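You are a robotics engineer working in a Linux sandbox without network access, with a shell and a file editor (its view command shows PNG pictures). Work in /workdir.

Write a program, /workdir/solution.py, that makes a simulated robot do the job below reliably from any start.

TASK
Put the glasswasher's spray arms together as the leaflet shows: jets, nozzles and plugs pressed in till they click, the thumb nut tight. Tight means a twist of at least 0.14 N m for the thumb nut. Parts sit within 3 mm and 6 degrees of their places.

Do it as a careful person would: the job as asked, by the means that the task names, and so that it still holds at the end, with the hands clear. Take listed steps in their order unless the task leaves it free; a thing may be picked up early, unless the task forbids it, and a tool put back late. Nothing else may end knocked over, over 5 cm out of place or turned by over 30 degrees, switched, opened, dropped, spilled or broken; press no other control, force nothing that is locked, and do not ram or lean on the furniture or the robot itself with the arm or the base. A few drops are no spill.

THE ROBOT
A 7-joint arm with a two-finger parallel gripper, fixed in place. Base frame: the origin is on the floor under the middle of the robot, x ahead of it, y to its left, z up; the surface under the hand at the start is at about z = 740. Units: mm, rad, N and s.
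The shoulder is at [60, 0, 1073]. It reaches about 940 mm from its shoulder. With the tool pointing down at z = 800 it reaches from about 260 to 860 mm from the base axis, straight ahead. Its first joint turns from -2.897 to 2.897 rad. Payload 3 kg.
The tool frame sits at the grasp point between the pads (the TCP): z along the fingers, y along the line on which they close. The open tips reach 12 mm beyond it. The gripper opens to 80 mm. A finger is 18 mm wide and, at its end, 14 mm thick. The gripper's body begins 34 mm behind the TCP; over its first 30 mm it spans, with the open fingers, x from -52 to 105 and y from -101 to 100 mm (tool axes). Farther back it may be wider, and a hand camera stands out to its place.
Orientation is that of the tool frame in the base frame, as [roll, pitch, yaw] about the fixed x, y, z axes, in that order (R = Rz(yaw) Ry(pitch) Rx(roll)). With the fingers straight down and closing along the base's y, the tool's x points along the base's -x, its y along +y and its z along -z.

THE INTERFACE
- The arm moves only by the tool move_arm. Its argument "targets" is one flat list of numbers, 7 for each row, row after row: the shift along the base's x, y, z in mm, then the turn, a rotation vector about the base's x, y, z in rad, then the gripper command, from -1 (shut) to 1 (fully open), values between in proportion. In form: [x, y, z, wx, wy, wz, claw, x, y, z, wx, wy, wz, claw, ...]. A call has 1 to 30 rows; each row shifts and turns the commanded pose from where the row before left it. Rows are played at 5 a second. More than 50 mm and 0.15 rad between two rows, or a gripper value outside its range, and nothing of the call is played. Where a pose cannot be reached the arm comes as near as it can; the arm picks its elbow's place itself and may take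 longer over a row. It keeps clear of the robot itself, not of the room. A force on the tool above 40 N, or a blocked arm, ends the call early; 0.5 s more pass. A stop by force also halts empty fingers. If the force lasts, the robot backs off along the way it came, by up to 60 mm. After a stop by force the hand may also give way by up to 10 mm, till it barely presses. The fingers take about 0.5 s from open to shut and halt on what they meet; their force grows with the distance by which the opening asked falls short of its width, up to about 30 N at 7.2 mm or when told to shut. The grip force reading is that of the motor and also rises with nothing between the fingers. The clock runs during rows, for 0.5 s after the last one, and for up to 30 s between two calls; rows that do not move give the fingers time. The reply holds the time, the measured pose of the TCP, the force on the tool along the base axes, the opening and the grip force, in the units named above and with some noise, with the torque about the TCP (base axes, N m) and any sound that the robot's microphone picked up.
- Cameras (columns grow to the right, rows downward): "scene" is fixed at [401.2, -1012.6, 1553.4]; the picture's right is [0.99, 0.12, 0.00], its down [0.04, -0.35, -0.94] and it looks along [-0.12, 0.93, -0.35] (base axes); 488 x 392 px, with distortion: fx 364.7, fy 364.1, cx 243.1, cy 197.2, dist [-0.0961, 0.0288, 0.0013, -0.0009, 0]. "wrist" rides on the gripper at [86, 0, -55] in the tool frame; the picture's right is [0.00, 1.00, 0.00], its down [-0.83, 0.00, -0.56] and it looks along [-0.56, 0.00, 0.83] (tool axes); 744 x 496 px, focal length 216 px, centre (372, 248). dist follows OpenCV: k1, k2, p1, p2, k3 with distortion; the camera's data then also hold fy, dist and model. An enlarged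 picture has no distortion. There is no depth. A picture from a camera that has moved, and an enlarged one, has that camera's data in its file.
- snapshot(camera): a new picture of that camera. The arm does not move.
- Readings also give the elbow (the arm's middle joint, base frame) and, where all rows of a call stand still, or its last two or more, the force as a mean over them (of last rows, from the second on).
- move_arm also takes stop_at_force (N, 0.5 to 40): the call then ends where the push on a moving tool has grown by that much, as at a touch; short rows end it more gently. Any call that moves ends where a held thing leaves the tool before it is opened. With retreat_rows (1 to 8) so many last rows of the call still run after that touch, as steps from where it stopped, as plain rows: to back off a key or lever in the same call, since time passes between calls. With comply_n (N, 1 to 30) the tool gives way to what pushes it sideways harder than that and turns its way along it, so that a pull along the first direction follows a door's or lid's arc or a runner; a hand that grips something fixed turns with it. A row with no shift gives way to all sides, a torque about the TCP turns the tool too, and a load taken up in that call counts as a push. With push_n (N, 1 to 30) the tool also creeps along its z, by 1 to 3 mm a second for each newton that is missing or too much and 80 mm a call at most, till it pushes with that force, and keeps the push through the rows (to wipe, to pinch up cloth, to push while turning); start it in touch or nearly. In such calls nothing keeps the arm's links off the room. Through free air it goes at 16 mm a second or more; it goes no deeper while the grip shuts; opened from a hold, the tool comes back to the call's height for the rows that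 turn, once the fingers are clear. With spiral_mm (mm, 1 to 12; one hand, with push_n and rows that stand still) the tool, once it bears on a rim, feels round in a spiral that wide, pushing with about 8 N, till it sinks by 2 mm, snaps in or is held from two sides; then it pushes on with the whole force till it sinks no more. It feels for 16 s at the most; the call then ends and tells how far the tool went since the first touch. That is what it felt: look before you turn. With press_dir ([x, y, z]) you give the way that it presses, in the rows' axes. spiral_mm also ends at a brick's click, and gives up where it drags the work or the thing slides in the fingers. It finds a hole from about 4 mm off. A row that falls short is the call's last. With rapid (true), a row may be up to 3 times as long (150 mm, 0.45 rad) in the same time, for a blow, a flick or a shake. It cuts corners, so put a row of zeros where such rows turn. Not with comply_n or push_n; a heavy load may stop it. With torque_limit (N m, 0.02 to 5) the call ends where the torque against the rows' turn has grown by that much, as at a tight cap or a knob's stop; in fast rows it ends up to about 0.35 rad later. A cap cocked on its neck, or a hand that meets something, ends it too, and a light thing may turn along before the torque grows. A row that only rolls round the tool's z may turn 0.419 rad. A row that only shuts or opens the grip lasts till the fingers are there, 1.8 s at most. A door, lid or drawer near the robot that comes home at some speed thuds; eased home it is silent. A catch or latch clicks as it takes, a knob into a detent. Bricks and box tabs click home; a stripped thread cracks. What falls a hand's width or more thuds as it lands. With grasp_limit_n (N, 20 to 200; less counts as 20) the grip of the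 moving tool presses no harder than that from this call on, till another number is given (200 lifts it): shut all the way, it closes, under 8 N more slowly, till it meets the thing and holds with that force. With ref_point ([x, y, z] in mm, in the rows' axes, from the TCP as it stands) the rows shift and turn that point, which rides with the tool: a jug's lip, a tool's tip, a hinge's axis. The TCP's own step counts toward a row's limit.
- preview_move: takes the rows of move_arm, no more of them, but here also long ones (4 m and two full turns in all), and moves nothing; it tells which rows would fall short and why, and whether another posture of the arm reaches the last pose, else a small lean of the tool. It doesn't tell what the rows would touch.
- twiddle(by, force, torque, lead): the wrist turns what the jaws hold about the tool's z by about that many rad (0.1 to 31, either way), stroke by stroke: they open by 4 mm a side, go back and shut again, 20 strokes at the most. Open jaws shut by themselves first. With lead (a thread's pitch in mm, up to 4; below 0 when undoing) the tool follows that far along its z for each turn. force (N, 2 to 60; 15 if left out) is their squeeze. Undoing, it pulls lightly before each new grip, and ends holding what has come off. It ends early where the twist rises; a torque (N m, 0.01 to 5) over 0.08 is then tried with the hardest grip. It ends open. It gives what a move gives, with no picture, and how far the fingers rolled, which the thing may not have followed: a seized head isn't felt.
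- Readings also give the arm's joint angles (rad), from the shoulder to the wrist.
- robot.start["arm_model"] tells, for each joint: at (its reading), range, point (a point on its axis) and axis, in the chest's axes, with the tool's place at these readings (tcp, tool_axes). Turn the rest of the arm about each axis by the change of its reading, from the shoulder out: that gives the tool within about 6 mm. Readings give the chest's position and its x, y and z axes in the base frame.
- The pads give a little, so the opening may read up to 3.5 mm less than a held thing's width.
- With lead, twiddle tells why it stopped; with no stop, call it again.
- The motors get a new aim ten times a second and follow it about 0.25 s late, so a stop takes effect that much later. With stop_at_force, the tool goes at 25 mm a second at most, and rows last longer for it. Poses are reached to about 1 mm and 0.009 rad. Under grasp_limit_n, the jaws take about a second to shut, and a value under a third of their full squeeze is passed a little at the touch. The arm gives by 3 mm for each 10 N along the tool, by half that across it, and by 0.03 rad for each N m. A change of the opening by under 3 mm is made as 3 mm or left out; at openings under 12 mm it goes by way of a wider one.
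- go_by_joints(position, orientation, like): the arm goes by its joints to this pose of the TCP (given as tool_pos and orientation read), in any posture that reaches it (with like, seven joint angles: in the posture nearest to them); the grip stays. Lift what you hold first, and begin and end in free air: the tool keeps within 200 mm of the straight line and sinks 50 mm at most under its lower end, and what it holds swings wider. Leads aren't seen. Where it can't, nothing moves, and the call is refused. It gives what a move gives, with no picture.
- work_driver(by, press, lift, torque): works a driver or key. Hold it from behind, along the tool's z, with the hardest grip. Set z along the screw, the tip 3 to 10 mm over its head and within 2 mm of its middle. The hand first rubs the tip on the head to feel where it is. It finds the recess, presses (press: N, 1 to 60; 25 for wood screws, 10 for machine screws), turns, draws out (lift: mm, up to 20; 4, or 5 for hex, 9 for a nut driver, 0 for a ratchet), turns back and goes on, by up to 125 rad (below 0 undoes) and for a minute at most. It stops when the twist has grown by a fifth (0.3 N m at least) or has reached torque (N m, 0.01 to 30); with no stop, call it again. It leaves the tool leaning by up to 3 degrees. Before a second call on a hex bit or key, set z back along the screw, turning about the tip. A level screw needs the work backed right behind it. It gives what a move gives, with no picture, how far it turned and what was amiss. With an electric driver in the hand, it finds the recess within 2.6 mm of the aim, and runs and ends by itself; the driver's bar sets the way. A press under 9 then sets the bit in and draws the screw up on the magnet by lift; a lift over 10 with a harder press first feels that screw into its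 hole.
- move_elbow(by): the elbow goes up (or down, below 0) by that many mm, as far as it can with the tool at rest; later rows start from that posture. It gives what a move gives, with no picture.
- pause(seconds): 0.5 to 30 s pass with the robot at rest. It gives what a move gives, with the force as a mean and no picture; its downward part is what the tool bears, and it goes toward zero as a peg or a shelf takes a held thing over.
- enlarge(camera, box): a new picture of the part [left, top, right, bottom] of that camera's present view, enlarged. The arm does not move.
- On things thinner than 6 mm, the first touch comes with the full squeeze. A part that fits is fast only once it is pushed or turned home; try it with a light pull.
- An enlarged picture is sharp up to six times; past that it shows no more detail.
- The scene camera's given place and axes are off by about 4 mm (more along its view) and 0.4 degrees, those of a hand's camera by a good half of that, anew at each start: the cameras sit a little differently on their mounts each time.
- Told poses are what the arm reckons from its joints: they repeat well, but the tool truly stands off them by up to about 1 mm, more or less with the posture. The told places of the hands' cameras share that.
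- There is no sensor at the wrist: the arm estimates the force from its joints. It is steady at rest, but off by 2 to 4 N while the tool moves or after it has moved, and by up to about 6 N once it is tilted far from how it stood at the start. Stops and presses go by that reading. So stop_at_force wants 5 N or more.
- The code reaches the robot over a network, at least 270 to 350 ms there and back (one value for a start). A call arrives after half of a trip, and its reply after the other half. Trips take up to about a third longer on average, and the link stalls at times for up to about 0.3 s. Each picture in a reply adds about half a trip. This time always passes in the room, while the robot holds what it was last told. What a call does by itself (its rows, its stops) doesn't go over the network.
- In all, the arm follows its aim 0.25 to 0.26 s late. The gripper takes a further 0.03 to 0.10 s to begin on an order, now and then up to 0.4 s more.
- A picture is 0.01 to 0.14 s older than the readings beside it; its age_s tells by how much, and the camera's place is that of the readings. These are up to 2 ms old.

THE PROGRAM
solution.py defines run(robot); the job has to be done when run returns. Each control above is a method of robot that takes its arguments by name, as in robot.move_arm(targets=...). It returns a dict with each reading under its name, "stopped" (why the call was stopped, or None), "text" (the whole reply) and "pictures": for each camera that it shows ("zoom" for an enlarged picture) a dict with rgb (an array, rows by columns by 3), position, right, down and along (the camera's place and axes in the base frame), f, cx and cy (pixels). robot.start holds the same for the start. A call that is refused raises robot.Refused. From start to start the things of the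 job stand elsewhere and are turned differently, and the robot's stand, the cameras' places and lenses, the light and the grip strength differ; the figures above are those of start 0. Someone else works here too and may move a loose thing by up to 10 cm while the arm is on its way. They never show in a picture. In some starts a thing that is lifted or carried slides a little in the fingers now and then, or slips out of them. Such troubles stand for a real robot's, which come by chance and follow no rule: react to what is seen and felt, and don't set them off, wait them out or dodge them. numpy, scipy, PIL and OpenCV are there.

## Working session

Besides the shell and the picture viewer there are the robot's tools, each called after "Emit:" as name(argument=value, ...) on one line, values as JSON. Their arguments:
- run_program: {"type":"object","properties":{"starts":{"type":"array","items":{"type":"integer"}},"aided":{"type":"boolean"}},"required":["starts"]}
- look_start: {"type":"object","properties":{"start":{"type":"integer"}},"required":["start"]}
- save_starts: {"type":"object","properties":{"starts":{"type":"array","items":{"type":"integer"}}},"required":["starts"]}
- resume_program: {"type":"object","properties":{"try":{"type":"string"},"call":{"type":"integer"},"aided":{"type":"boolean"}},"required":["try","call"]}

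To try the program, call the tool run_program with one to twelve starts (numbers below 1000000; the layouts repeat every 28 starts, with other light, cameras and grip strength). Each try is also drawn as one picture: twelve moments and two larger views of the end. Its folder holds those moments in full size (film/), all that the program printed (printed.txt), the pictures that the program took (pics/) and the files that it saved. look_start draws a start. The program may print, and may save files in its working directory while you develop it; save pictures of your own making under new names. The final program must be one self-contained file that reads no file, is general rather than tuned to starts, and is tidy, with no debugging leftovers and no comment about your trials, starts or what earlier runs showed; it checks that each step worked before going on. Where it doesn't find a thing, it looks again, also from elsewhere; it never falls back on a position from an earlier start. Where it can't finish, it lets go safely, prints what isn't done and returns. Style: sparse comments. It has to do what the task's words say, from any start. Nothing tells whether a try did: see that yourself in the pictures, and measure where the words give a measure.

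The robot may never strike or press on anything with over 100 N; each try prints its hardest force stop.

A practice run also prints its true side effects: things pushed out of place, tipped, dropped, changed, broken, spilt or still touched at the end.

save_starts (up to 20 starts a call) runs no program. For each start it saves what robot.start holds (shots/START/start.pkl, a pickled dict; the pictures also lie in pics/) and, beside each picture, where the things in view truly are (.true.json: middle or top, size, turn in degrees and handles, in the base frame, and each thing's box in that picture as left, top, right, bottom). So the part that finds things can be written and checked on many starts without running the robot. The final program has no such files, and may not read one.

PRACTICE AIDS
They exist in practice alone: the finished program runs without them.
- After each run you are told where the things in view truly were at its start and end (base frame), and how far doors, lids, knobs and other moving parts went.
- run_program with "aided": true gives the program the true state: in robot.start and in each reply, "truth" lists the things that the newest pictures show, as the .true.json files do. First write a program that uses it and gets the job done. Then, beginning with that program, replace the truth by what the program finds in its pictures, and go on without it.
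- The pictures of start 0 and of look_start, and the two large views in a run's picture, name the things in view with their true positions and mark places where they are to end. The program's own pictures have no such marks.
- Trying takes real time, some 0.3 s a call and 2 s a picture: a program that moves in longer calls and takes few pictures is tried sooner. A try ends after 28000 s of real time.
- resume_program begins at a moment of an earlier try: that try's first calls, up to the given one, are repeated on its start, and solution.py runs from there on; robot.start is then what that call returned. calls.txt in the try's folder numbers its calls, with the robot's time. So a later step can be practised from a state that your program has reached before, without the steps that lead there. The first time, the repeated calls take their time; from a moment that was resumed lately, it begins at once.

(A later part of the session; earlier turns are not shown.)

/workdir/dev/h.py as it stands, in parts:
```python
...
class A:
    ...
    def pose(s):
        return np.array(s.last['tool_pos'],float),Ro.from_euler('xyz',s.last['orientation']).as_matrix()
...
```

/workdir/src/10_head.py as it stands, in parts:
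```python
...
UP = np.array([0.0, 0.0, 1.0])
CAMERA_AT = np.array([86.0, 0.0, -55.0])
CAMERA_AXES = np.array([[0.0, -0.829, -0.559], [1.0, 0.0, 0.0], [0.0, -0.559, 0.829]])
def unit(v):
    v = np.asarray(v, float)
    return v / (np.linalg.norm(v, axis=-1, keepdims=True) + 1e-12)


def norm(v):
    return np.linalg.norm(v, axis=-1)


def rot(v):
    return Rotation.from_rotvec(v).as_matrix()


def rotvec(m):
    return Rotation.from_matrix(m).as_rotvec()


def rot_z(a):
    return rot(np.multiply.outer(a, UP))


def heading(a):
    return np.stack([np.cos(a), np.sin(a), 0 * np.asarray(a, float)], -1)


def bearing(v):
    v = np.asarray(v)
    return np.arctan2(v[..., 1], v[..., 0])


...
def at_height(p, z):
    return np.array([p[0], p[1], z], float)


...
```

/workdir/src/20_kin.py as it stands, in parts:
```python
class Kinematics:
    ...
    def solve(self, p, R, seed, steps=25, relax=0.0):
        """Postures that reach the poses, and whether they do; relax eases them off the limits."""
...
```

View /workdir/pics/m.png

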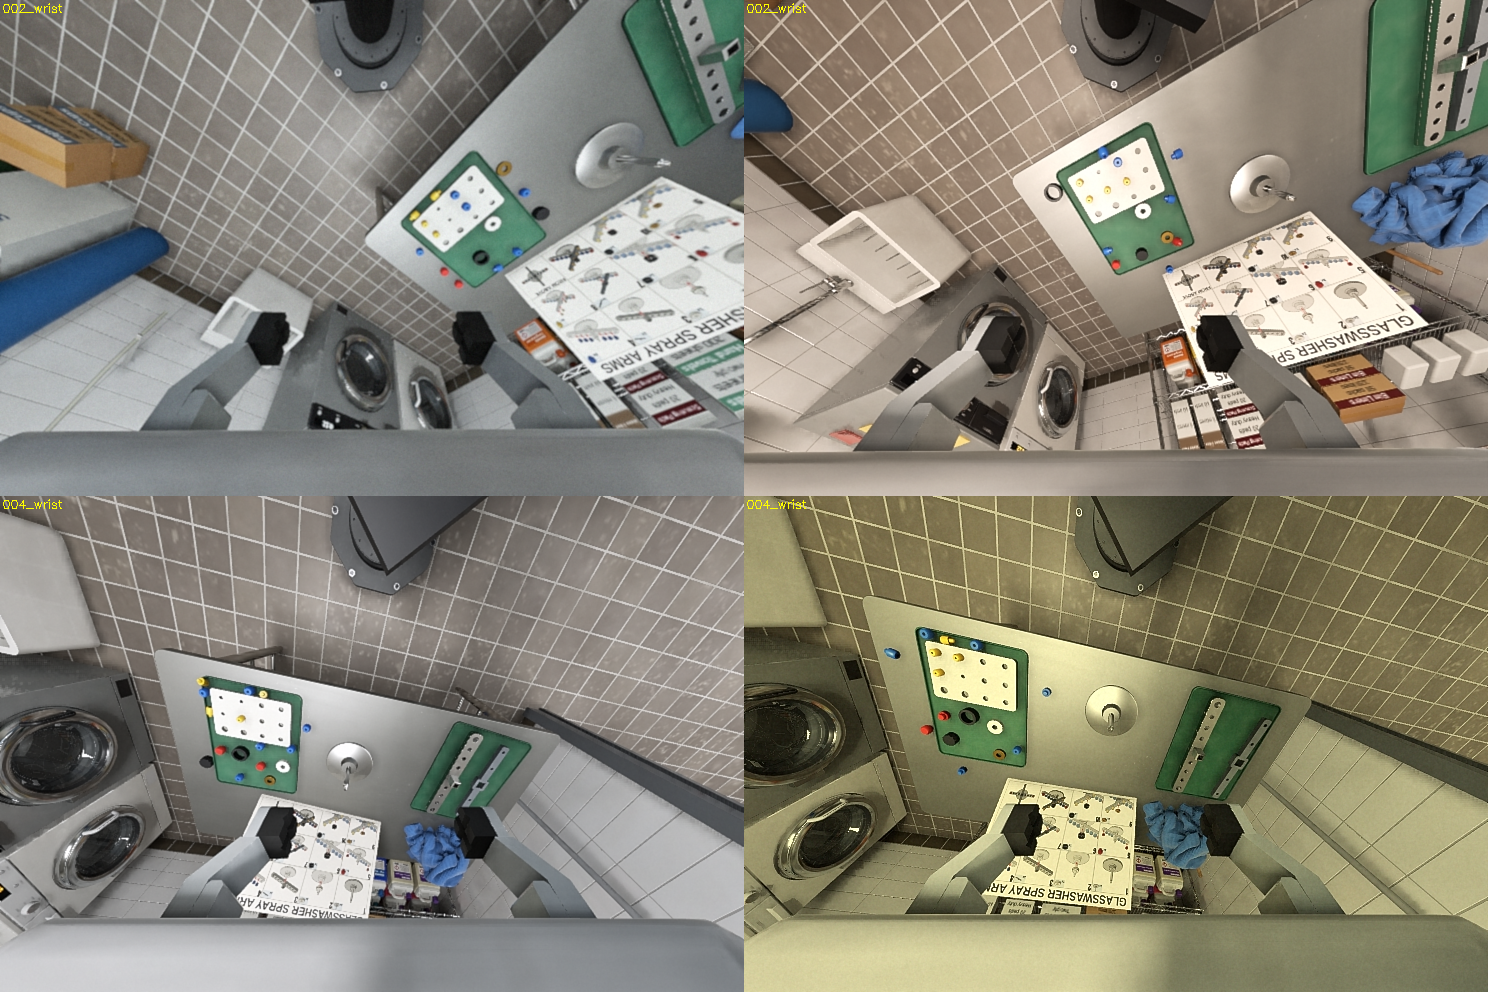

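```bash
cd /workdir; cat > src/30_view.py <<'EOF'
class Lens:
    """What is learned about the wrist camera: its colour cast and its mounting error."""

    def __init__(self):
        self.gain = np.ones(3, np.float32)
        self.error = np.zeros(6)


class View:
    """A wrist picture with its calibrated geometry and its colour maps."""

    def __init__(self, picture, lens):
        self.lens, self.raw, self.maps = lens, np.asarray(picture["rgb"]), {}
        told = np.column_stack([picture["right"], picture["down"], picture["along"]])
        self.told = np.array(picture["position"], float), Rotation.from_matrix(told).as_matrix()
        self.f, self.centre = picture["f"], np.array([picture["cx"], picture["cy"]]) - 0.5
        self.size = np.array(self.raw.shape[1::-1])
        self.blocked = np.zeros(self.raw.shape[:2], np.uint8)
        self.mount(lens.error)

    def mount(self, error):
        self.eye = self.told[0] + self.told[1] @ error[3:]
        self.axes = self.told[1] @ rot(error[:3] / 200)

    def depth(self, points):
        return (points - self.eye) @ self.axes[:, 2]

    def project(self, points):
        local = (points - self.eye) @ self.axes
        return self.centre + self.f * local[..., :2] / np.maximum(local[..., 2:], 1.0)

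    def sees(self, points):
        uv = self.project(points)
        inside = ((uv > 2) & (uv < self.size - 3)).all(-1)
        cell = np.clip(uv, 0, self.size - 1).astype(int)
        return inside & (self.blocked[cell[..., 1], cell[..., 0]] == 0)

    def map(self, name):
        if name not in self.maps:
            if name == "rgb":
                self.maps[name] = cv2.GaussianBlur(self.raw * self.lens.gain, (0, 0), 0.8)
            elif name == "free":
                self.maps[name] = (self.blocked == 0).astype(np.float32)
            else:
                self.maps[name] = COLOUR_MAPS[name](*np.moveaxis(self.map("rgb"), -1, 0)).astype(np.float32)
        return self.maps[name]

    def sample(self, name, uv):
        flat = np.reshape(uv, (-1, 2)).T[::-1]
        image = np.atleast_3d(self.map(name))
        values = [ndimage.map_coordinates(image[..., k], flat, order=1, mode="nearest") for k in range(image.shape[2])]
        return np.stack(values, -1).reshape(uv.shape[:-1] + (-1,))

    def flatten(self, name, grid, z):
        """The named map as it lies on the level plane z."""
        plane = np.column_stack([grid.step * grid.axes[:, 0], grid.step * grid.axes[:, 1],
                                 at_height(grid.corner, z) - self.eye])
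        inner = np.array([[self.f, 0, self.centre[0]], [0, self.f, self.centre[1]], [0, 0, 1]])
        flat = cv2.warpPerspective(self.map(name), inner @ self.axes.T @ plane, grid.shape[::-1],
                                   flags=cv2.INTER_LINEAR | cv2.WARP_INVERSE_MAP)
        along = self.axes[:, 2] @ plane
        behind = along[0] * np.arange(grid.shape[1]) + along[1] * np.arange(grid.shape[0])[:, None] + along[2] < 1
        flat[behind] = 0
        return flat


class Grid:
    """A level raster round a middle, for flattened pictures."""

    def __init__(self, middle, half, step, yaw=0.0):
        half = np.broadcast_to(half, 2)
        self.step, self.axes, self.yaw = step, rot_z(yaw), yaw
        self.corner = at_height(middle, 0) - self.axes[:, :2] @ half
        self.shape = tuple(int(2 * h / step) + 1 for h in half[::-1])

    def world(self, cell, z):
        return self.corner + self.step * np.asarray(cell, float) @ self.axes[:, :2].T + np.multiply.outer(z, UP)

    def cell(self, points):
        return (points - self.corner) @ self.axes[:, :2] / self.step


def ramp(x, low, high):
    return np.clip((x - low) / (high - low), 0, 1)


COLOUR_MAPS = {
    "grey": lambda r, g, b: (r + g + b) / 3,
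    "green": lambda r, g, b: ramp((g - r) / (g + 0.1), 0.12, 0.28) * ramp((g - b) / (g + 0.1), 0.0, 0.1),
    "blue": lambda r, g, b: ramp((b - r) / (b + 0.1), 0.15, 0.45) * ramp((b - g) / (b + 0.1), 0.0, 0.2),
    "red": lambda r, g, b: ramp((r - g) / (r + 0.1), 0.25, 0.5),
    "yellow": lambda r, g, b: ramp((r - b) / (r + 0.1), 0.12, 0.4) * ramp((r - g) / (r + 0.1), 0.5, 0.35),
}


EOF
cat > dev/lib.py <<'EOF'
import glob,json,pickle,time,os,sys
exec(''.join(open(f).read() for f in sorted(glob.glob('/workdir/src/*.py'))))
np.set_printoptions(precision=2,suppress=True,linewidth=200)
def load(f):
    c=json.load(open(f[:-4]+'.json')); c['rgb']=cv2.imread(f)[...,::-1].copy(); return c
def save(f,im):
    im=np.asarray(im)
    if im.dtype!=np.uint8: im=np.clip(im*140,0,255).astype(np.uint8)
    cv2.imwrite(f,im[...,::-1] if im.ndim==3 else im)
def truth(s):
    seen={}
    for c in('scene','wrist'):
        for t in json.load(open(f'/workdir/shots/{s%28}/pics/000_{c}.true.json'))['things']: seen[(t['name'],tuple(t['centre']))]=t
    return list(seen.values())
def tile(ims,cols):
    h=max(i.shape[0] for i in ims); w=max(i.shape[1] for i in ims); out=np.zeros((h*-(-len(ims)//cols),w*cols,3),ims[0].dtype)
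    for k,i in enumerate(ims): out[k//cols*h:k//cols*h+i.shape[0],k%cols*w:k%cols*w+i.shape[1]]=i if i.ndim==3 else i[...,None]
    return out
EOF
cat > dev/t2.py <<'EOF'
exec(open('dev/lib.py').read())
ims=[]
for s in(3,4,5,18):
    L=Lens(); L.gain[:]=1/140
    v=View(load(f'runs/015_start{s}/pics/004_wrist.png'),L)
    hub=np.array([t['centre'] for t in truth(s) if 'hub' in t['name']][0])
    g=Grid(hub,(750,450),2,np.radians(-45))
    ims.append(v.flatten('rgb',g,744)[::-1])
    st=pickle.load(open(f'shots/{s}/start.pkl','rb')); c=st['pictures']['wrist']; R=Rotation.from_euler('xyz',st['orientation']).as_matrix()
    print(R.T@(np.array(c['position'])-st['tool_pos']),R.T@c['along'],c['f'],c['cx'],c['cy'])
save('pics/m.png',tile(ims,2))
for s in range(28):
    st=pickle.load(open(f'shots/{s}/start.pkl','rb')); c=st['pictures']['wrist']; R=Rotation.from_euler('xyz',st['orientation']).as_matrix()
    print(s,R.T@(np.array(c['position'])-st['tool_pos']),R.T@c['along'],c['f'],end=' | ' if s%2==0 else '\n')
EOF
python3 dev/t2.py
```

```text
[ 85.4   -1.09 -54.4 ] [-0.56  0.    0.83] 216.1 372.0 248.0
[ 85.9    0.82 -54.  ] [-0.56  0.    0.83] 216.1 372.0 248.0
[ 85.1    0.51 -54.4 ] [-0.56  0.    0.83] 216.1 372.0 248.0
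[ 86.2   0.5 -54.2] [-0.56 -0.    0.83] 216.1 372.0 248.0
0 [ 85.9   -0.31 -54.3 ] [-0.56  0.    0.83] 216.1 | 1 [ 84.9    0.72 -54.1 ] [-0.56  0.    0.83] 216.1
2 [ 85.6    0.98 -54.2 ] [-0.56  0.    0.83] 216.1 | 3 [ 85.4   -1.09 -54.4 ] [-0.56  0.    0.83] 216.1
4 [ 85.9    0.82 -54.  ] [-0.56  0.    0.83] 216.1 | 5 [ 85.1    0.51 -54.4 ] [-0.56  0.    0.83] 216.1
6 [ 86.2   -0.22 -53.9 ] [-0.56  0.    0.83] 216.1 | 7 [ 85.4   0.6 -54.1] [-0.56 -0.    0.83] 216.1
8 [ 86.3    1.02 -54.3 ] [-0.56  0.    0.83] 216.1 | 9 [ 85.5   1.1 -54.4] [-0.56  0.    0.83] 216.1
10 [ 85.8   -0.86 -54.3 ] [-0.56  0.    0.83] 216.1 | 11 [ 85.5    1.17 -54.5 ] [-0.56 -0.    0.83] 216.1
12 [ 85.5    0.73 -54.1 ] [-0.56 -0.    0.83] 216.1 | 13 [ 84.9    0.51 -54.3 ] [-0.56  0.    0.83] 216.1
14 [ 86.1    1.12 -54.  ] [-0.56  0.    0.83] 216.1 | 15 [ 84.91  -0.39 -53.93] [-0.56  0.    0.83] 216.1
16 [ 85.2   -0.32 -54.4 ] [-0.56 -0.    0.83] 216.1 | 17 [ 85.02   0.45 -54.06] [-0.56 -0.    0.83] 216.1
18 [ 86.2   0.5 -54.2] [-0.56 -0.    0.83] 216.1 | 19 [ 86.29   0.68 -54.27] [-0.56 -0.    0.83] 216.1
20 [ 86.21  -0.57 -54.33] [-0.56  0.    0.83] 216.1 | 21 [ 84.71   0.26 -54.23] [-0.56  0.    0.83] 216.1
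22 [ 86.3    0.51 -54.2 ] [-0.56 -0.    0.83] 216.1 | 23 [ 86.4    0.13 -54.5 ] [-0.56  0.    0.83] 216.1
24 [ 86.5    0.13 -54.1 ] [-0.56 -0.    0.83] 216.1 | 25 [ 85.3   -0.52 -54.2 ] [-0.56 -0.    0.83] 216.1
26 [ 85.6    0.78 -53.8 ] [-0.56 -0.    0.83] 216.1 | 27 [ 86.8  -0.1 -54.4] [-0.56  0.    0.83] 216.1
```

View /workdir/pics/m.png

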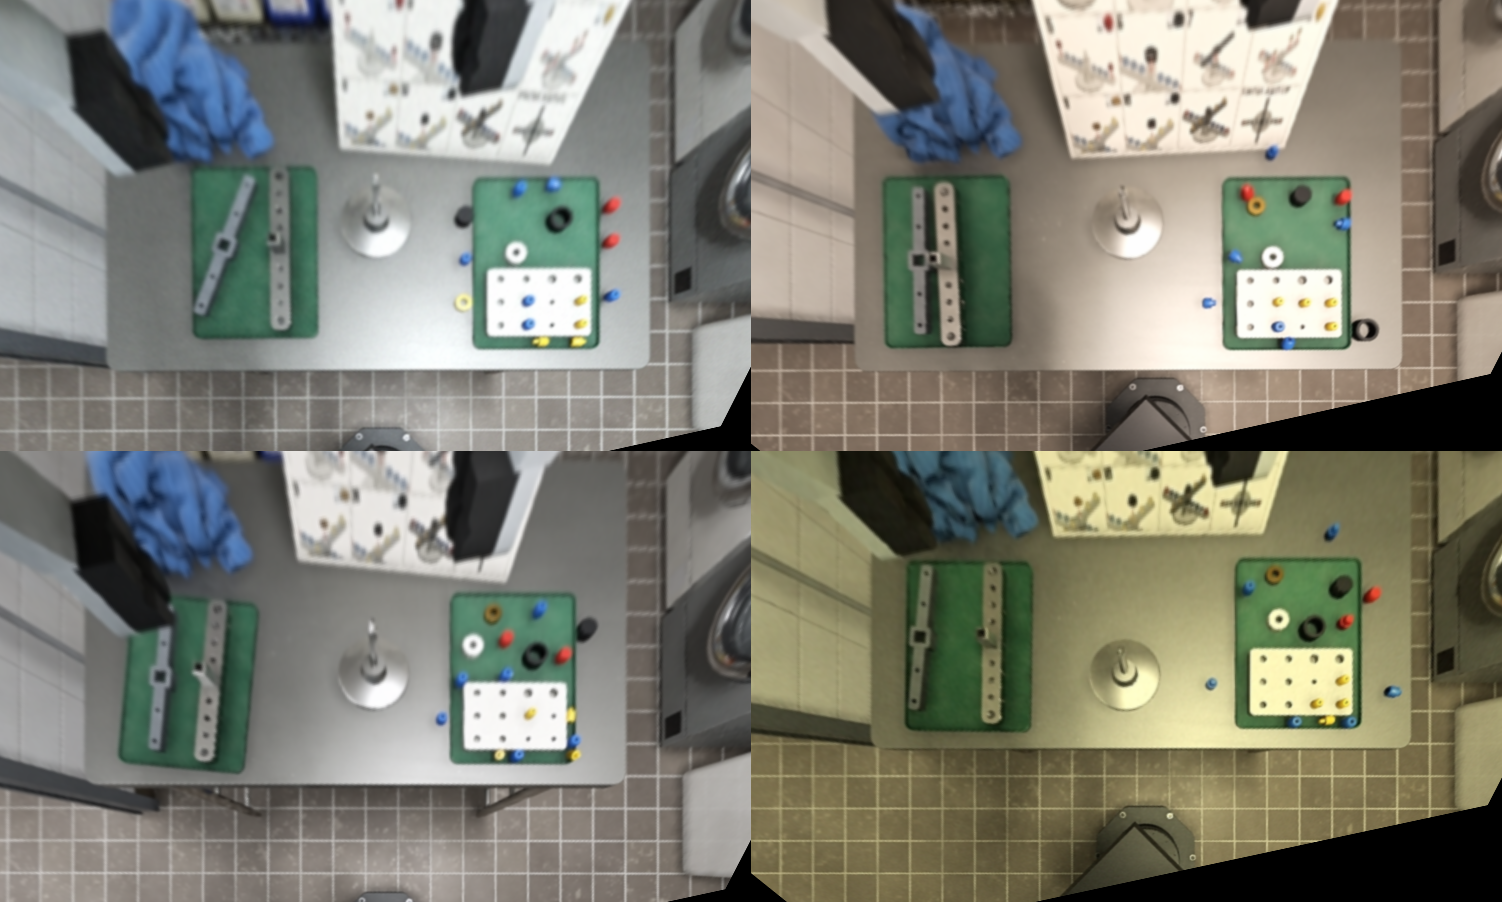

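```bash
cd /workdir; cat > dev/t3.py <<'EOF'
exec(open('dev/lib.py').read())
L=Lens(); L.gain[:]=1/140
for s,cs in((18,[(263,283),(393,302),(386,413),(227,393)]),(5,[(262,298),(380,324),(376,424),(233,416)])):
    v=View(load(f'runs/015_start{s}/pics/004_wrist.png'),L)
    def corners(x):
        c=np.r_[x[:2],742]; d=heading(x[2]); n=np.cross(UP,d); up=UP*np.cos(x[4])+d*np.sin(x[4])
        return np.array([c-n*x[3],c+n*x[3],c+n*x[3]+up*x[5],c-n*x[3]+up*x[5]])
    r=least_squares(lambda x:(v.project(corners(x))-cs).ravel(),[600,600,.78,200,.3,300]); print(r.x,r.fun)
    x=r.x; C=corners(x)
    im=cv2.resize(v.raw[250:440,190:430],None,fx=3,fy=3,interpolation=cv2.INTER_CUBIC)
    for p in v.project(C): cv2.circle(im,tuple(((p+.5-(190,250))*3).astype(int)),4,(255,0,0))
    globals().setdefault('ims',[]).append(im)
st=pickle.load(open('shots/0/start.pkl','rb'))
ims.append(cv2.resize(st['pictures']['scene']['rgb'][150:300,280:460],(720,570),interpolation=cv2.INTER_CUBIC))
st=pickle.load(open('shots/2/start.pkl','rb'))
ims.append(cv2.resize(st['pictures']['scene']['rgb'],(720,570),interpolation=cv2.INTER_CUBIC))
save('pics/m.png',tile(ims,2))
EOF
python3 dev/t3.py
```

```text
[610.78 604.43   0.8  213.12   0.66 300.58] [ 0.61 -0.27  0.87  0.55 -0.61 -1.68 -0.6   1.38]
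[681.21 664.65   0.82 209.19   0.74 314.26] [ 0.84  5.24  3.73 -4.75 -2.86  2.09 -1.07 -2.59]
```

View /workdir/pics/m.png

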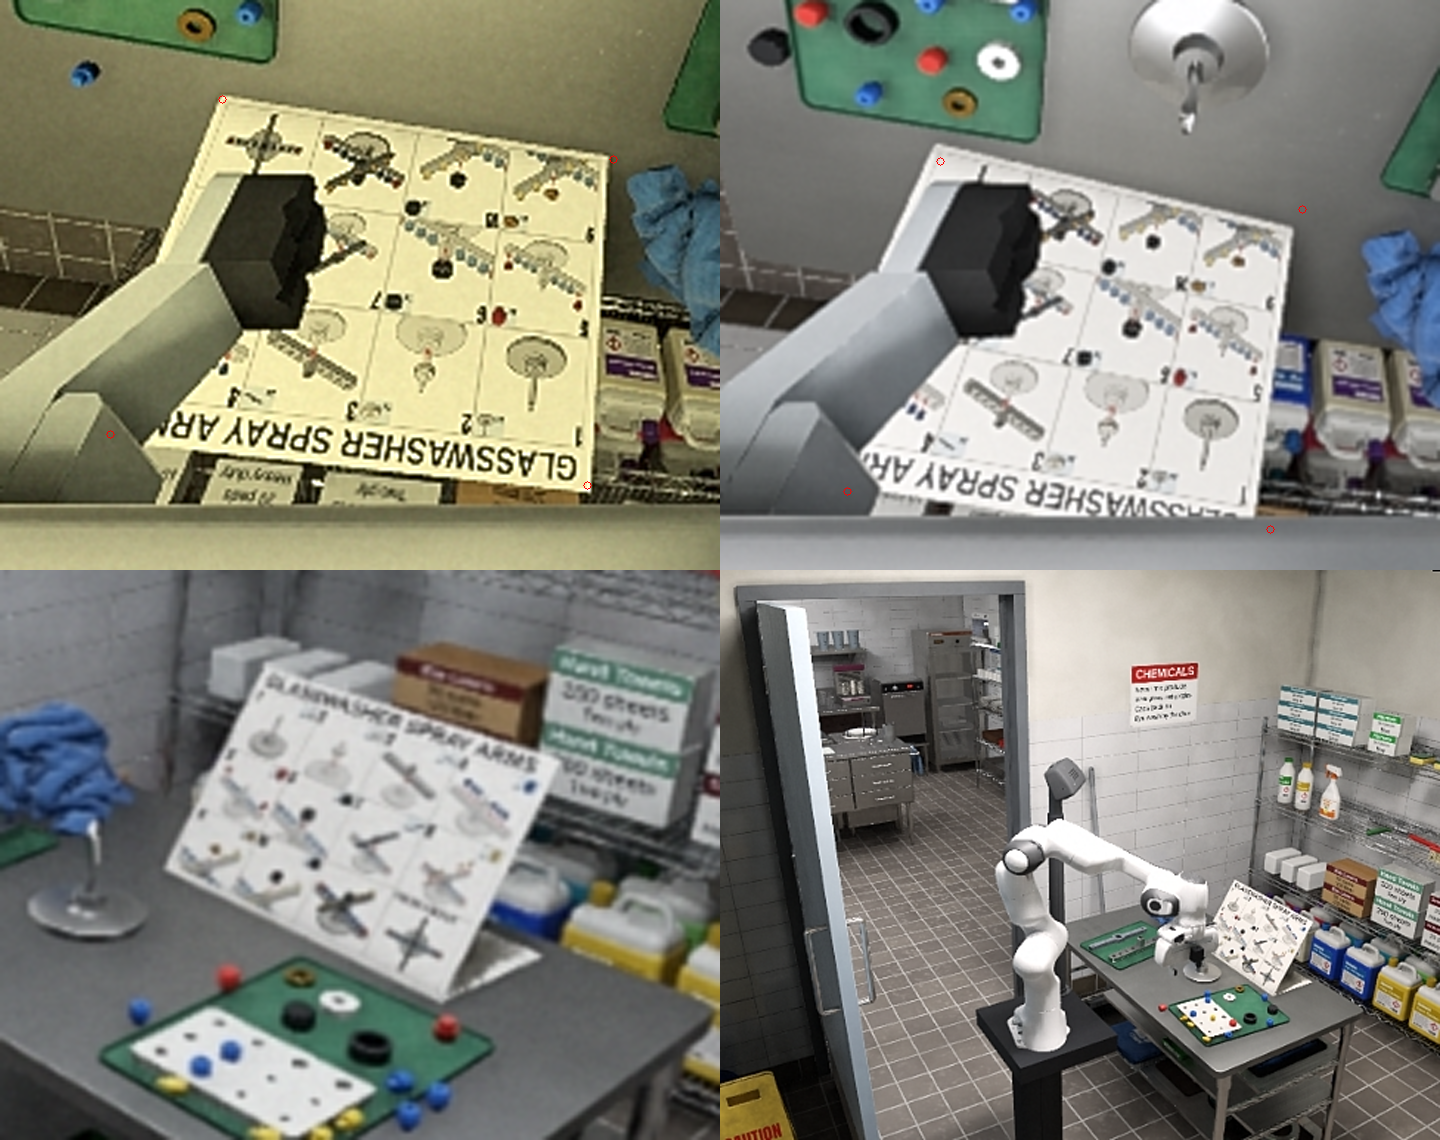

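```bash
cd /workdir; cat > dev/t4.py <<'EOF'
exec(open('dev/lib.py').read())
L=Lens(); L.gain[:]=1/140
c=load('runs/015_start5/pics/004_wrist.png')
c.update(position=[85.7,0,-54.2],right=CAMERA_AXES[:,0],down=CAMERA_AXES[:,1],along=CAMERA_AXES[:,2])
v=View(c,L)
y,z=np.meshgrid(np.arange(-85,85,.2),np.arange(-45,20,.2))
im=v.sample('rgb',v.project(np.stack([0*y+9,y,z],-1)))
for k in range(-80,81,10): im[:,int((k+85)*5)]=(1.5,0,0)
for k in range(-40,20,10): im[int((k+45)*5)]=(1.5,0,0)
a=[im]
for f in ['runs/008_start0/pics/%03d_zoom.png'%i for i in (33,35,39,40,44,45,49,52)]:
    a.append(cv2.resize(load(f)['rgb'],None,fx=.57,fy=.57,interpolation=cv2.INTER_AREA).astype(np.float64)/140)
top=np.zeros((325,424*4,3)); top[:,:850]=im[:325]
save('pics/m.png',np.vstack([top,tile(a[1:],4)]))
EOF
python3 dev/t4.py
```

```text
(no output)
```

View /workdir/pics/m.png

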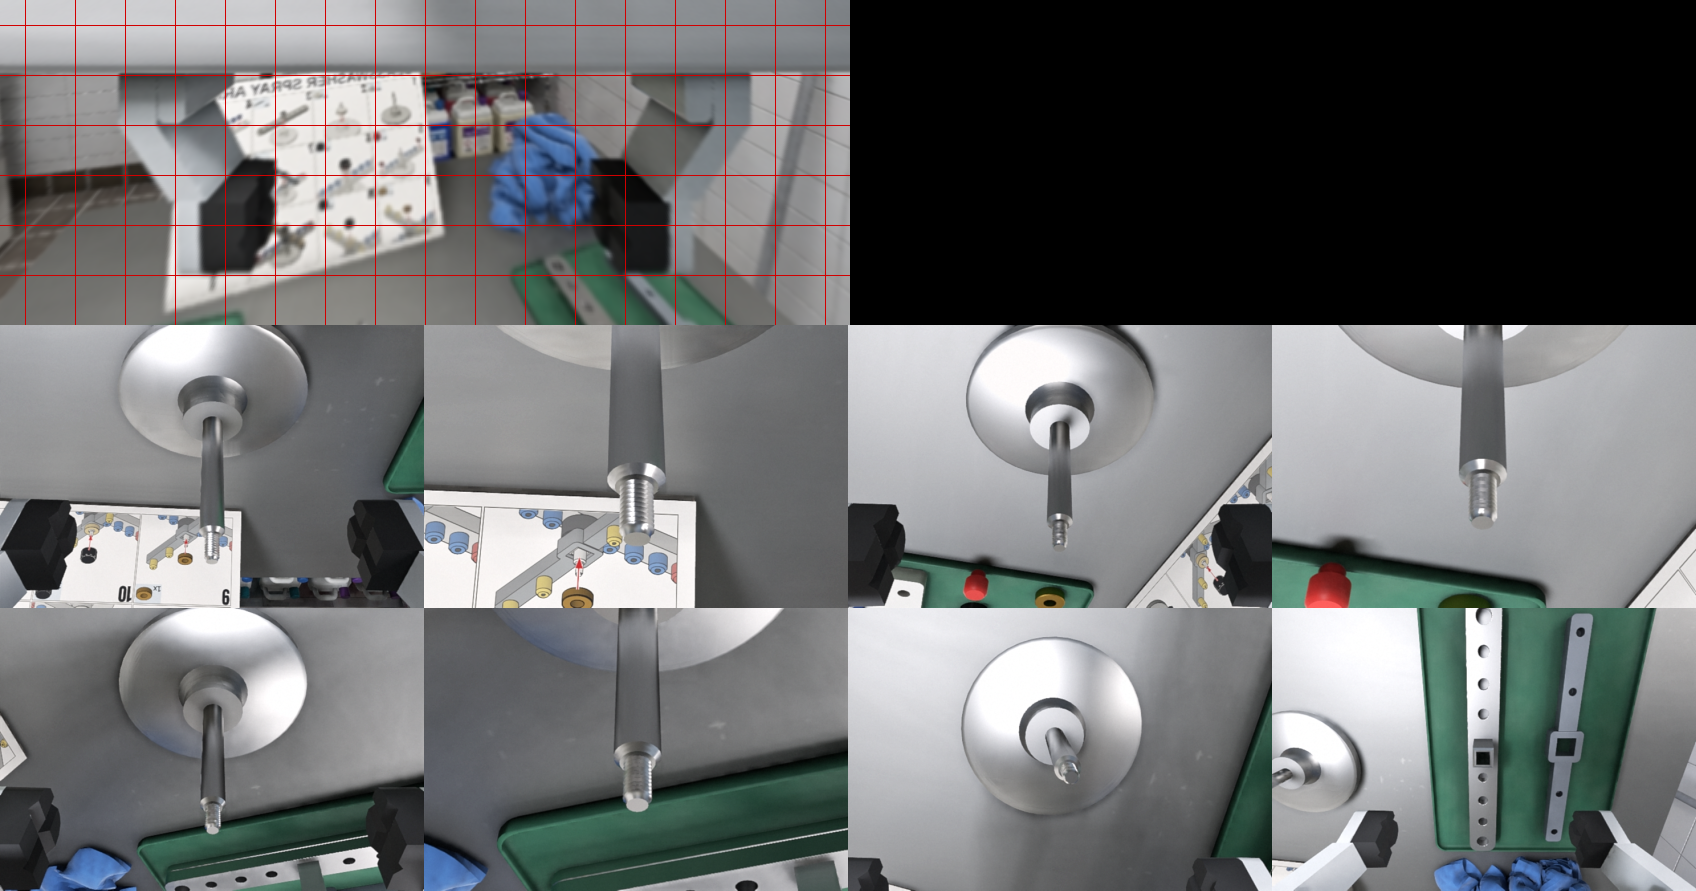

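```bash
cd /workdir; cat > src/40_shape.py <<'EOF'
class Shape:
    """A rigid form as rounded blocks (for contact and hiding) and edge elements (for seeing)."""

    def __init__(self, spacing=3.0, colour=None):
        self.spacing, self.colour = spacing, colour
        self.blocks = np.zeros((0, 7))
        self.edges = np.zeros((0, 4, 3))
        self.creases = np.zeros(0, bool)

    def block(self, half, radius, low, high, at=(0, 0)):
        half = np.broadcast_to(half, 2)
        self.blocks = np.vstack([self.blocks, [*at, (low + high) / 2, *half, (high - low) / 2, radius]])
        return self

    def _add(self, points, tangents, first, second, crease):
        rows = np.stack(np.broadcast_arrays(points, tangents, first, second), -2).reshape(-1, 4, 3)
        self.edges = np.concatenate([self.edges, rows])
        self.creases = np.r_[self.creases, np.full(len(rows), crease)]

    def _loop(self, core, radius, at):
        count = max(4, int(np.pi * radius / 2 / self.spacing + 0.5)) if radius else 0
        points, normals = [], []
        for k, signs in enumerate([(1, 1), (-1, 1), (-1, -1), (1, -1)]):
            corner = np.r_[np.multiply(core, signs) + at, 0]
            arc = heading((k + (np.arange(count) + 0.5) / max(count, 1)) * np.pi / 2)
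            out, length = heading((k + 1) * np.pi / 2), 2 * core[k % 2]
            steps = int(length / self.spacing + 0.5)
            run = np.outer((np.arange(steps) + 0.5) * length / max(steps, 1), np.cross(UP, out))
            points += [corner + radius * arc, corner + radius * out + run]
            normals += [arc, np.tile(out, (steps, 1))]
        return np.vstack(points), np.vstack(normals)

    def sweep(self, profile, core=(0, 0), creases=(), at=(0, 0)):
        """Edges of a (radius, height) profile, bottom to top, swept round a rectangle or a point."""
        profile = np.array(profile, float)
        steps = unit(np.diff(profile, axis=0))
        faces = np.vstack([[0, -1], steps[:, ::-1] * [1, -1], [0, 1]])
        for k, (radius, height) in enumerate(profile):
            a, b = faces[k], faces[k + 1]
            if a[0] * b[1] - a[1] * b[0] > 1e-6:
                points, out = self._loop(core, radius, at)
                self._add(points + height * UP, np.cross(UP, out), a[0] * out + a[1] * UP,
                          b[0] * out + b[1] * UP, k in creases)
        if not any(core):
            angles = np.arange(48) * np.pi / 24
            out = heading(angles)
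            for start, end, step, face in zip(profile, profile[1:], steps, faces[1:]):
                count = int(norm(end - start) / self.spacing + 0.5) if step[1] > 0.5 else 0
                for radius, height in start + np.outer((np.arange(count) + 0.5) / max(count, 1), end - start):
                    sides = [face[0] * heading(angles + d) + face[1] * UP for d in (-np.pi / 48, np.pi / 48)]
                    self._add(radius * out + height * UP + np.r_[at, 0], step[0] * out + step[1] * UP, *sides, False)
        return self

    def hole(self, radius, height, core=(0, 0), at=(0, 0)):
        points, out = self._loop(core, radius, at)
        self._add(points + height * UP, np.cross(UP, out), UP, -out, True)
        return self

    def keep(self, wanted):
        chosen = wanted(self.edges[:, 0])
        self.edges, self.creases = self.edges[chosen], self.creases[chosen]
        return self


class Thing:
    """A shape at a pose."""

    def __init__(self, shape, pos, R=None):
        self.shape, self.pos = shape, np.array(pos, float)
        self.R = np.eye(3) if R is None else np.array(R)
        self.support = 0.0

    @property
    def axis(self):
        return self.R[:, 2]

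    @property
    def yaw(self):
        return bearing(self.R[:, 0])

    def world(self, local):
        return self.pos + np.asarray(local, float) @ self.R.T

    def local(self, points):
        return (points - self.pos) @ self.R

    def moved(self, pos, R):
        return Thing(self.shape, pos + R @ self.pos, R @ self.R)

    def corners(self, margin=0.0):
        signs = np.array([[x, y, z] for x in (-1, 1) for y in (-1, 1) for z in (-1, 1)])
        blocks = self.shape.blocks[:, None]
        return self.world(blocks[..., :3] + signs * (blocks[..., 3:6] + margin)).reshape(-1, 3)

    def distance(self, points):
        local = self.local(points).astype(np.float32)
        best = np.full(local.shape[:-1], np.inf, np.float32)
        for x, y, z, hx, hy, hz, radius in self.shape.blocks.tolist():
            dx, dy = np.abs(local[..., 0] - x) - (hx - radius), np.abs(local[..., 1] - y) - (hy - radius)
            side = np.hypot(np.maximum(dx, 0), np.maximum(dy, 0)) + np.minimum(np.maximum(dx, dy), 0) - radius
            dz = np.abs(local[..., 2] - z) - hz
            best = np.minimum(best, np.hypot(np.maximum(side, 0), np.maximum(dz, 0))
                              + np.minimum(np.maximum(side, dz), 0))
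        return best


def distance_to(things, points, cap):
    """Signed distance from each point to the nearest thing, up to cap."""
    flat = points.reshape(-1, 3)
    best = np.full(len(flat), cap, np.float32)
    low, high = flat.min(0), flat.max(0)
    for thing in things:
        corners = thing.corners()
        start, end = corners.min(0) - cap, corners.max(0) + cap
        if (start < high).all() and (end > low).all():
            near = np.flatnonzero(flat[:, 2] < end[2])
            near = near[((flat[near] > start) & (flat[near] < end)).all(1)]
            best[near] = np.minimum(best[near], thing.distance(flat[near]))
    return best.reshape(points.shape[:-1])


def skin(blocks, spacing):
    """Points over the surface of rounded blocks."""
    found = []
    for *middle, hx, hy, hz, radius in blocks:
        half = np.array([hx, hy, hz])
        lines = [np.linspace(-h, h, int(np.ceil(2 * h / spacing)) + 1) for h in half]
        points = np.stack(np.meshgrid(*lines), -1).reshape(-1, 3)
        points = points[(np.abs(points) > half - 1e-6).any(1)]
        core = np.clip(points[:, :2], radius - half[:2], half[:2] - radius)
        out = points[:, :2] - core
        points[:, :2] = core + unit(out) * np.minimum(norm(out), radius)[:, None]
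        found.append(points + middle)
    return np.vstack(found)


EOF
cat > src/45_parts.py <<'EOF'
TABLE_Z, TRAY_Z, RACK_Z = 739.3, 743.3, 757.3
STEM = 9.0


def push_fit(name, colour, radius, height, bevel, top, stem, tip):
    """A jet, plug or nozzle: the origin is at its shoulder, z runs toward its head."""
    shape = Shape(1.5, colour)
    shape.sweep([(tip, -STEM), (stem, 2 - STEM), (stem, 0), (radius, 0), (radius, height - bevel), (top, height)])
    shape.block(radius, radius, 0, height - bevel).block(top, top, 0, height)
    shape.block(stem, stem, 2 - STEM, 1).block(tip, tip, -STEM, 1)
    shape.name, shape.radius, shape.low, shape.high, shape.band = name, radius, -STEM, height, (0, height - bevel)
    return shape


def ring(name, radius, height, bore):
    shape = Shape(2.0).block(radius, radius, 0, height).sweep([(radius, 0), (radius, height)], creases=[1])
    if bore:
        shape.hole(bore, height)
    shape.name, shape.radius, shape.low, shape.high, shape.band = name, radius, 0.0, height, (0, height)
    shape.bore = bore
    return shape


JET = push_fit("wash jet", "blue", 10.5, 16, 3, 8.2, 6, 4.3)
PLUG = push_fit("end plug", "red", 12, 15, 2.2, 10, 8, 6.5)
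NOZZLE = push_fit("rinse nozzle", "yellow", 8.5, 18, 3, 6.1, 4, 2.5)
BUSH = ring("bearing bush", 20, 12, 7.4)
SPACER = ring("arm spacer", 22, 20, 15.9)
WASHER = ring("thrust washer", 17, 10, 7.4)
NUT = ring("thumb nut", 17, 21, 0)

WASH_ARM = Shape().block((156, 18), 15, 0, 20).block(11, 1, 0, 56)
WASH_ARM.sweep([(15, 0), (15, 20)], (141, 3), [1]).sweep([(2, 20), (2, 54), (0, 56)], (9, 9)).hole(0, 56, (7.4, 7.4))
WASH_ARM.name, WASH_ARM.deck = "wash arm", 20.0
WASH_ARM.holes = {x * s: 8.3 if x > 120 else 6.3 for x in (40, 73, 106, 139) for s in (-1, 1)}
RINSE_ARM = Shape().block((142, 11), 6, 0, 18).block(20, 6, 0, 18)
RINSE_ARM.sweep([(6, 0), (6, 18)], (136, 5), [1]).keep(lambda p: np.abs(p[:, 0]) > 21)
RINSE_ARM.sweep([(6, 0), (6, 18)], (14, 14), [1]).keep(lambda p: (np.abs(p[:, 1]) > 11.5) | (np.abs(p[:, 0]) > 21))
RINSE_ARM.hole(0, 18, (11.4, 11.4))
RINSE_ARM.name, RINSE_ARM.deck = "rinse arm", 18.0
RINSE_ARM.holes = {x * s: 4.3 for x in (65, 125) for s in (-1, 1)}
for spray_arm in (WASH_ARM, RINSE_ARM):
    for along, size in spray_arm.holes.items():
        spray_arm.hole(size, spray_arm.deck, at=(along, 0))

HUB = Shape().block(70, 70, 0, 11).block(25, 25, 0, 36).block(7, 7, 0, 116).block(4, 4, 0, 132)
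HUB.sweep([(70, 0), (70, 8), (25, 14), (21, 36)], creases=[1, 3])
HUB.sweep([(7, 36), (7, 114), (5, 116)], creases=[1]).sweep([(4, 117), (4, 131), (3, 132)])
HUB.name = "hub"
SEATS = {BUSH: 36.0, WASH_ARM: 48.0, SPACER: 68.0, RINSE_ARM: 88.0, WASHER: 106.0, NUT: 116.0}
SPINDLE_TIP = 132.0

TRAY = Shape(6.0, "green").block((125, 170), 12, 0, 4).sweep([(12, 0), (12, 11)], (113, 158))
for sign in (-1, 1):
    TRAY.block((125, 2.5), 0, 0, 11, (0, sign * 167.5)).block((2.5, 170), 0, 0, 11, (sign * 122.5, 0))
RACK = Shape().block((103, 68), 6, -14, 0).sweep([(6, -0.1), (6, 0)], (97, 62)).keep(lambda p: p[:, 2] > -0.05)
for column in range(4):
    for row in range(3):
        RACK.hole(6.8 if column < 2 else 8.8 if row == 2 else 4.8, 0, at=(50 * column - 75, 45 * row - 45))
LEAFLET = Shape(8.0).block((215, 160), 0, -30, 0, (0, 155))
LEAFLET_LEAN = 0.55
TABLE = Thing(Shape().block(3000, 0, -100, 0), [0, 0, TABLE_Z])


def fingers(opening):
    shape = Shape()
    for side in (-1, 1):
        for inner, outer, half, low, high in ((0, 14.3, 9, -6, 12), (0, 19, 10, -13, -6), (2, 24.5, 10.5, -34, -13)):
            shape.block((half, (outer - inner) / 2), 0, low, high, (0, side * (opening / 2 + (inner + outer) / 2)))
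    return shape


HAND = Shape().block((21, 101), 6, -50, -34).block((31, 102), 10, -105, -50).block((14, 30), 0, -82, -44, (-38, 0))
HAND.block((25, 14), 0, -105, -72, (55, 0))
HAND_SKIN = np.vstack([skin(HAND.blocks, 11.0), CAMERA_AT + skin([[0, 0, -12.5, 14, 13, 12.5, 0]], 7.0) @ CAMERA_AXES.T])


EOF
cat > src/50_fit.py <<'EOF'
def visible_edges(thing, view, others=()):
    """World points, tangents and outward directions of the thing's edges that the view shows."""
    edges = thing.shape.edges
    rays = thing.local(view.eye) - edges[:, 0]
    facing = (edges[:, 2:] * rays[:, None]).sum(-1) > 0
    edges = edges[(facing[:, 0] != facing[:, 1]) | (thing.shape.creases & facing.any(1))]
    points = thing.world(edges[:, 0])
    inside = view.sees(points)
    edges, points = edges[inside], points[inside]
    if len(points):
        march = points[:, None] + unit(view.eye - points)[:, None] * np.array([3, 5, 8, 12, 17, 23, 30, 40, 52])[:, None]
        clear = distance_to([thing, *others], march, 1.0).min(1) > -0.5
        edges, points = edges[clear], points[clear]
    return points, edges[:, 1] @ thing.R.T, (edges[:, 2] + edges[:, 3]) @ thing.R.T


def match_edges(thing, view, reach, others=()):
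    """For each shown edge: its point, the normal of its sight plane, the picture's offset (mm) and its weight."""
    points, tangents, outward = visible_edges(thing, view, others)
    if len(points) < 4:
        return np.zeros((0, 3)), np.zeros((0, 3)), np.zeros(0), np.zeros(0), np.zeros(0)
    normals = unit(np.cross(points - view.eye, tangents))
    normals *= np.where((normals * outward).sum(1) < 0, -1, 1)[:, None]
    uv, along = view.project(points), unit(view.project(points + 0.1 * tangents) - view.project(points))
    across = along[:, ::-1] * [1, -1]
    scale = ((view.project(points + 0.1 * normals) - uv) * across).sum(1) * 10
    across, scale = across * np.sign(scale)[:, None], np.abs(scale) + 1e-6
    span = np.maximum(reach * scale, 2.0)
    ticks = np.linspace(-1, 1, 2 * int(np.clip(span.mean(), 4, 16)) + 1)
    line = uv[:, None] + (span[:, None] * ticks)[..., None] * across[:, None]
    gap = (np.maximum(1.0, span * (ticks[1] - ticks[0]))[:, None] * across)[:, None]
    name = thing.shape.colour or "rgb"
    inner, outer = view.sample(name, line - gap), view.sample(name, line + gap)
    if thing.shape.colour:
        contrast = (inner - outer)[..., 0] / 0.25
    else:
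        contrast = norm(inner - outer) / (0.02 + 0.02 * norm(inner + outer))
    best = np.argmax(np.sqrt(np.maximum(contrast, 0)) * (1 - 0.4 * ticks ** 2), 1)
    rows, middle = np.arange(len(best)), np.clip(best, 1, len(ticks) - 2)
    a, b, c = (contrast[rows, middle + k] for k in (-1, 0, 1))
    shift = np.clip((c - a) / np.maximum(4 * b - 2 * a - 2 * c, 1e-6), -1, 1)
    offset = (ticks[middle] + shift * (ticks[1] - ticks[0])) * span / scale
    return points, normals, offset, ramp(b, 0.4, 1.2) * (best == middle), 1 / scale


def fit(thing, views, reaches, slack, others=(), axes=np.eye(3), anchor=None):
    """Moves the thing onto its edges in the views; slack is the prior spread in mm and rad along axes."""
    anchor = anchor or Thing(thing.shape, thing.pos, thing.R)
    turn = np.kron(np.eye(2), axes)
    prior = turn @ np.diag(1 / np.square(slack)) @ turn.T
    support = 0.0
    for reach in reaches:
        matches = [match_edges(thing, view, reach, others) for view in views]
        points, normals, offset, weight, pixel = (np.concatenate(m) for m in zip(*matches))
        if len(points) < 12:
            support = 0.0
            break
        jac = np.hstack([normals, np.cross(points - thing.pos, normals)])
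        drift = np.r_[thing.pos - anchor.pos, rotvec(thing.R @ anchor.R.T)]
        noise, step = np.hypot(0.15, 0.4 * pixel), np.zeros(6)
        for width in (reach / 2, reach / 4, reach / 6):
            w = weight / (1 + ((offset - jac @ step) / np.maximum(width, noise)) ** 2) ** 2 / (3 * noise) ** 2
            step = np.linalg.solve(jac.T * w @ jac + prior, jac.T @ (w * offset) - prior @ drift)
        thing.pos, thing.R = thing.pos + step[:3], rot(step[3:]) @ thing.R
        support = np.mean(weight * (np.abs(offset - jac @ step) < 0.35 + 0.8 * pixel))
    thing.support = support
    return thing


def level(shift, lift=0.01, spin=1e-5, lean=1e-5):
    return np.array([shift, shift, lift, lean, lean, spin])


def calibrate(lens, views, rack, others):
    """Finds the camera's mounting error from the rack as seen from several sides."""
    prior = np.diag(1 / np.square(np.r_[level(20, 1.0, 0.2, 0.003), 1.0, 1.0, 1.0, 3.0, 3.0, 3.0]))
    start = Thing(rack.shape, rack.pos, rack.R)
    for reach in (6, 5, 4, 3, 2, 1.5, 1, 1):
        rows = []
        for view in views:
            points, normals, offset, weight, pixel = match_edges(rack, view, reach, others)
            camera = [np.cross(points - view.eye, normals) @ view.axes / 200, normals @ view.axes]
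            rows.append(np.column_stack([normals, np.cross(points - rack.pos, normals), -np.hstack(camera),
                                         offset, weight, np.hypot(0.2, 0.3 * pixel)]))
        rows = np.vstack(rows)
        jac, (offset, weight, noise) = rows[:, :12], rows[:, 12:].T
        drift, step = np.r_[rack.pos - start.pos, rotvec(rack.R @ start.R.T), lens.error], np.zeros(12)
        for width in (reach / 2, reach / 3, reach / 4):
            w = weight / (1 + ((offset - jac @ step) / np.maximum(width, 1.5 * noise)) ** 2) ** 2 / (6 * noise) ** 2
            step = np.linalg.solve(jac.T * w @ jac + prior, jac.T @ (w * offset) - prior @ drift)
        rack.pos, rack.R, lens.error = rack.pos + step[:3], rot(step[3:6]) @ rack.R, lens.error + step[6:]
        for view in views:
            view.mount(lens.error)
    rack.support = np.mean(weight * (np.abs(offset - jac @ step) < 2 * noise))


EOF
cat >> dev/lib.py <<'EOF'
def draw(v,things,others=(),im=None,col=(255,0,255)):
    im=v.raw.copy() if im is None else im
    for t in things:
        for u in v.project(visible_edges(t,v,others)[0]): cv2.circle(im,tuple(np.round(u*8).astype(int)),6,col,-1,cv2.LINE_AA,3)
    return im
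EOF
cat > dev/t5.py <<'EOF'
exec(open('dev/lib.py').read())
L=Lens(); L.gain[:]=1/140
vs=[View(l[1],L) for l in pickle.load(open('runs/007_start0/cal.pkl','rb'))]
u=np.array([1,1,0])/2**.5; w=np.array([-1,1,0])/2**.5
rack=Thing(RACK,np.array([583,209,RACK_Z])+u*45-25*w,rot_z(-np.pi/4))
t=time.time(); calibrate(L,vs,rack,[]); print(time.time()-t,L.error,rack.pos,rack.support,rotvec(rack.R)*57.3)
ims=[draw(v,[rack]) for v in vs[:2]]
P='runs/008_start0/pics/%03d_zoom.png'
V=[View(load(P%i),L) for i in (33,39,44,49)]
hub=fit(Thing(HUB,[486,572,TABLE_Z]),V,(6,4,2,1,1),level(20,1)); print(hub.pos,hub.support)
ims+=[draw(v,[hub]) for v in V[1:3]]
V=[View(load(P%i),L) for i in (52,55,57,59,62,65,66)]
for S,p in((WASH_ARM,[291,711]),(RINSE_ARM,[217,778])):
    a=fit(Thing(S,p+[TRAY_Z],rot_z(np.radians(48))),V,(4,3,2,1,1),level(20,1,.1,.01)); print(a.pos,a.support,rotvec(a.R)*57.3); globals().setdefault('A',[]).append(a)
ims+=[draw(v,A) for v in (V[1],V[3])]
save('pics/m.png',tile(ims,2))
EOF
python3 dev/t5.py
```

```text
0.29903388023376465 [-0.1  -0.43 -0.21  0.23  0.67 -3.57] [631.45 221.8  756.37] 0.4208806829162607 [  0.01   0.2  -44.87]
[482.96 574.71 739.65] 0.6905317
[290.43 709.68 742.96] 0.49337329575190175 [-0.03  0.04 47.71]
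[215.62 776.51 744.08] 0.6057827862604324 [-0.14  0.12 47.65]
```

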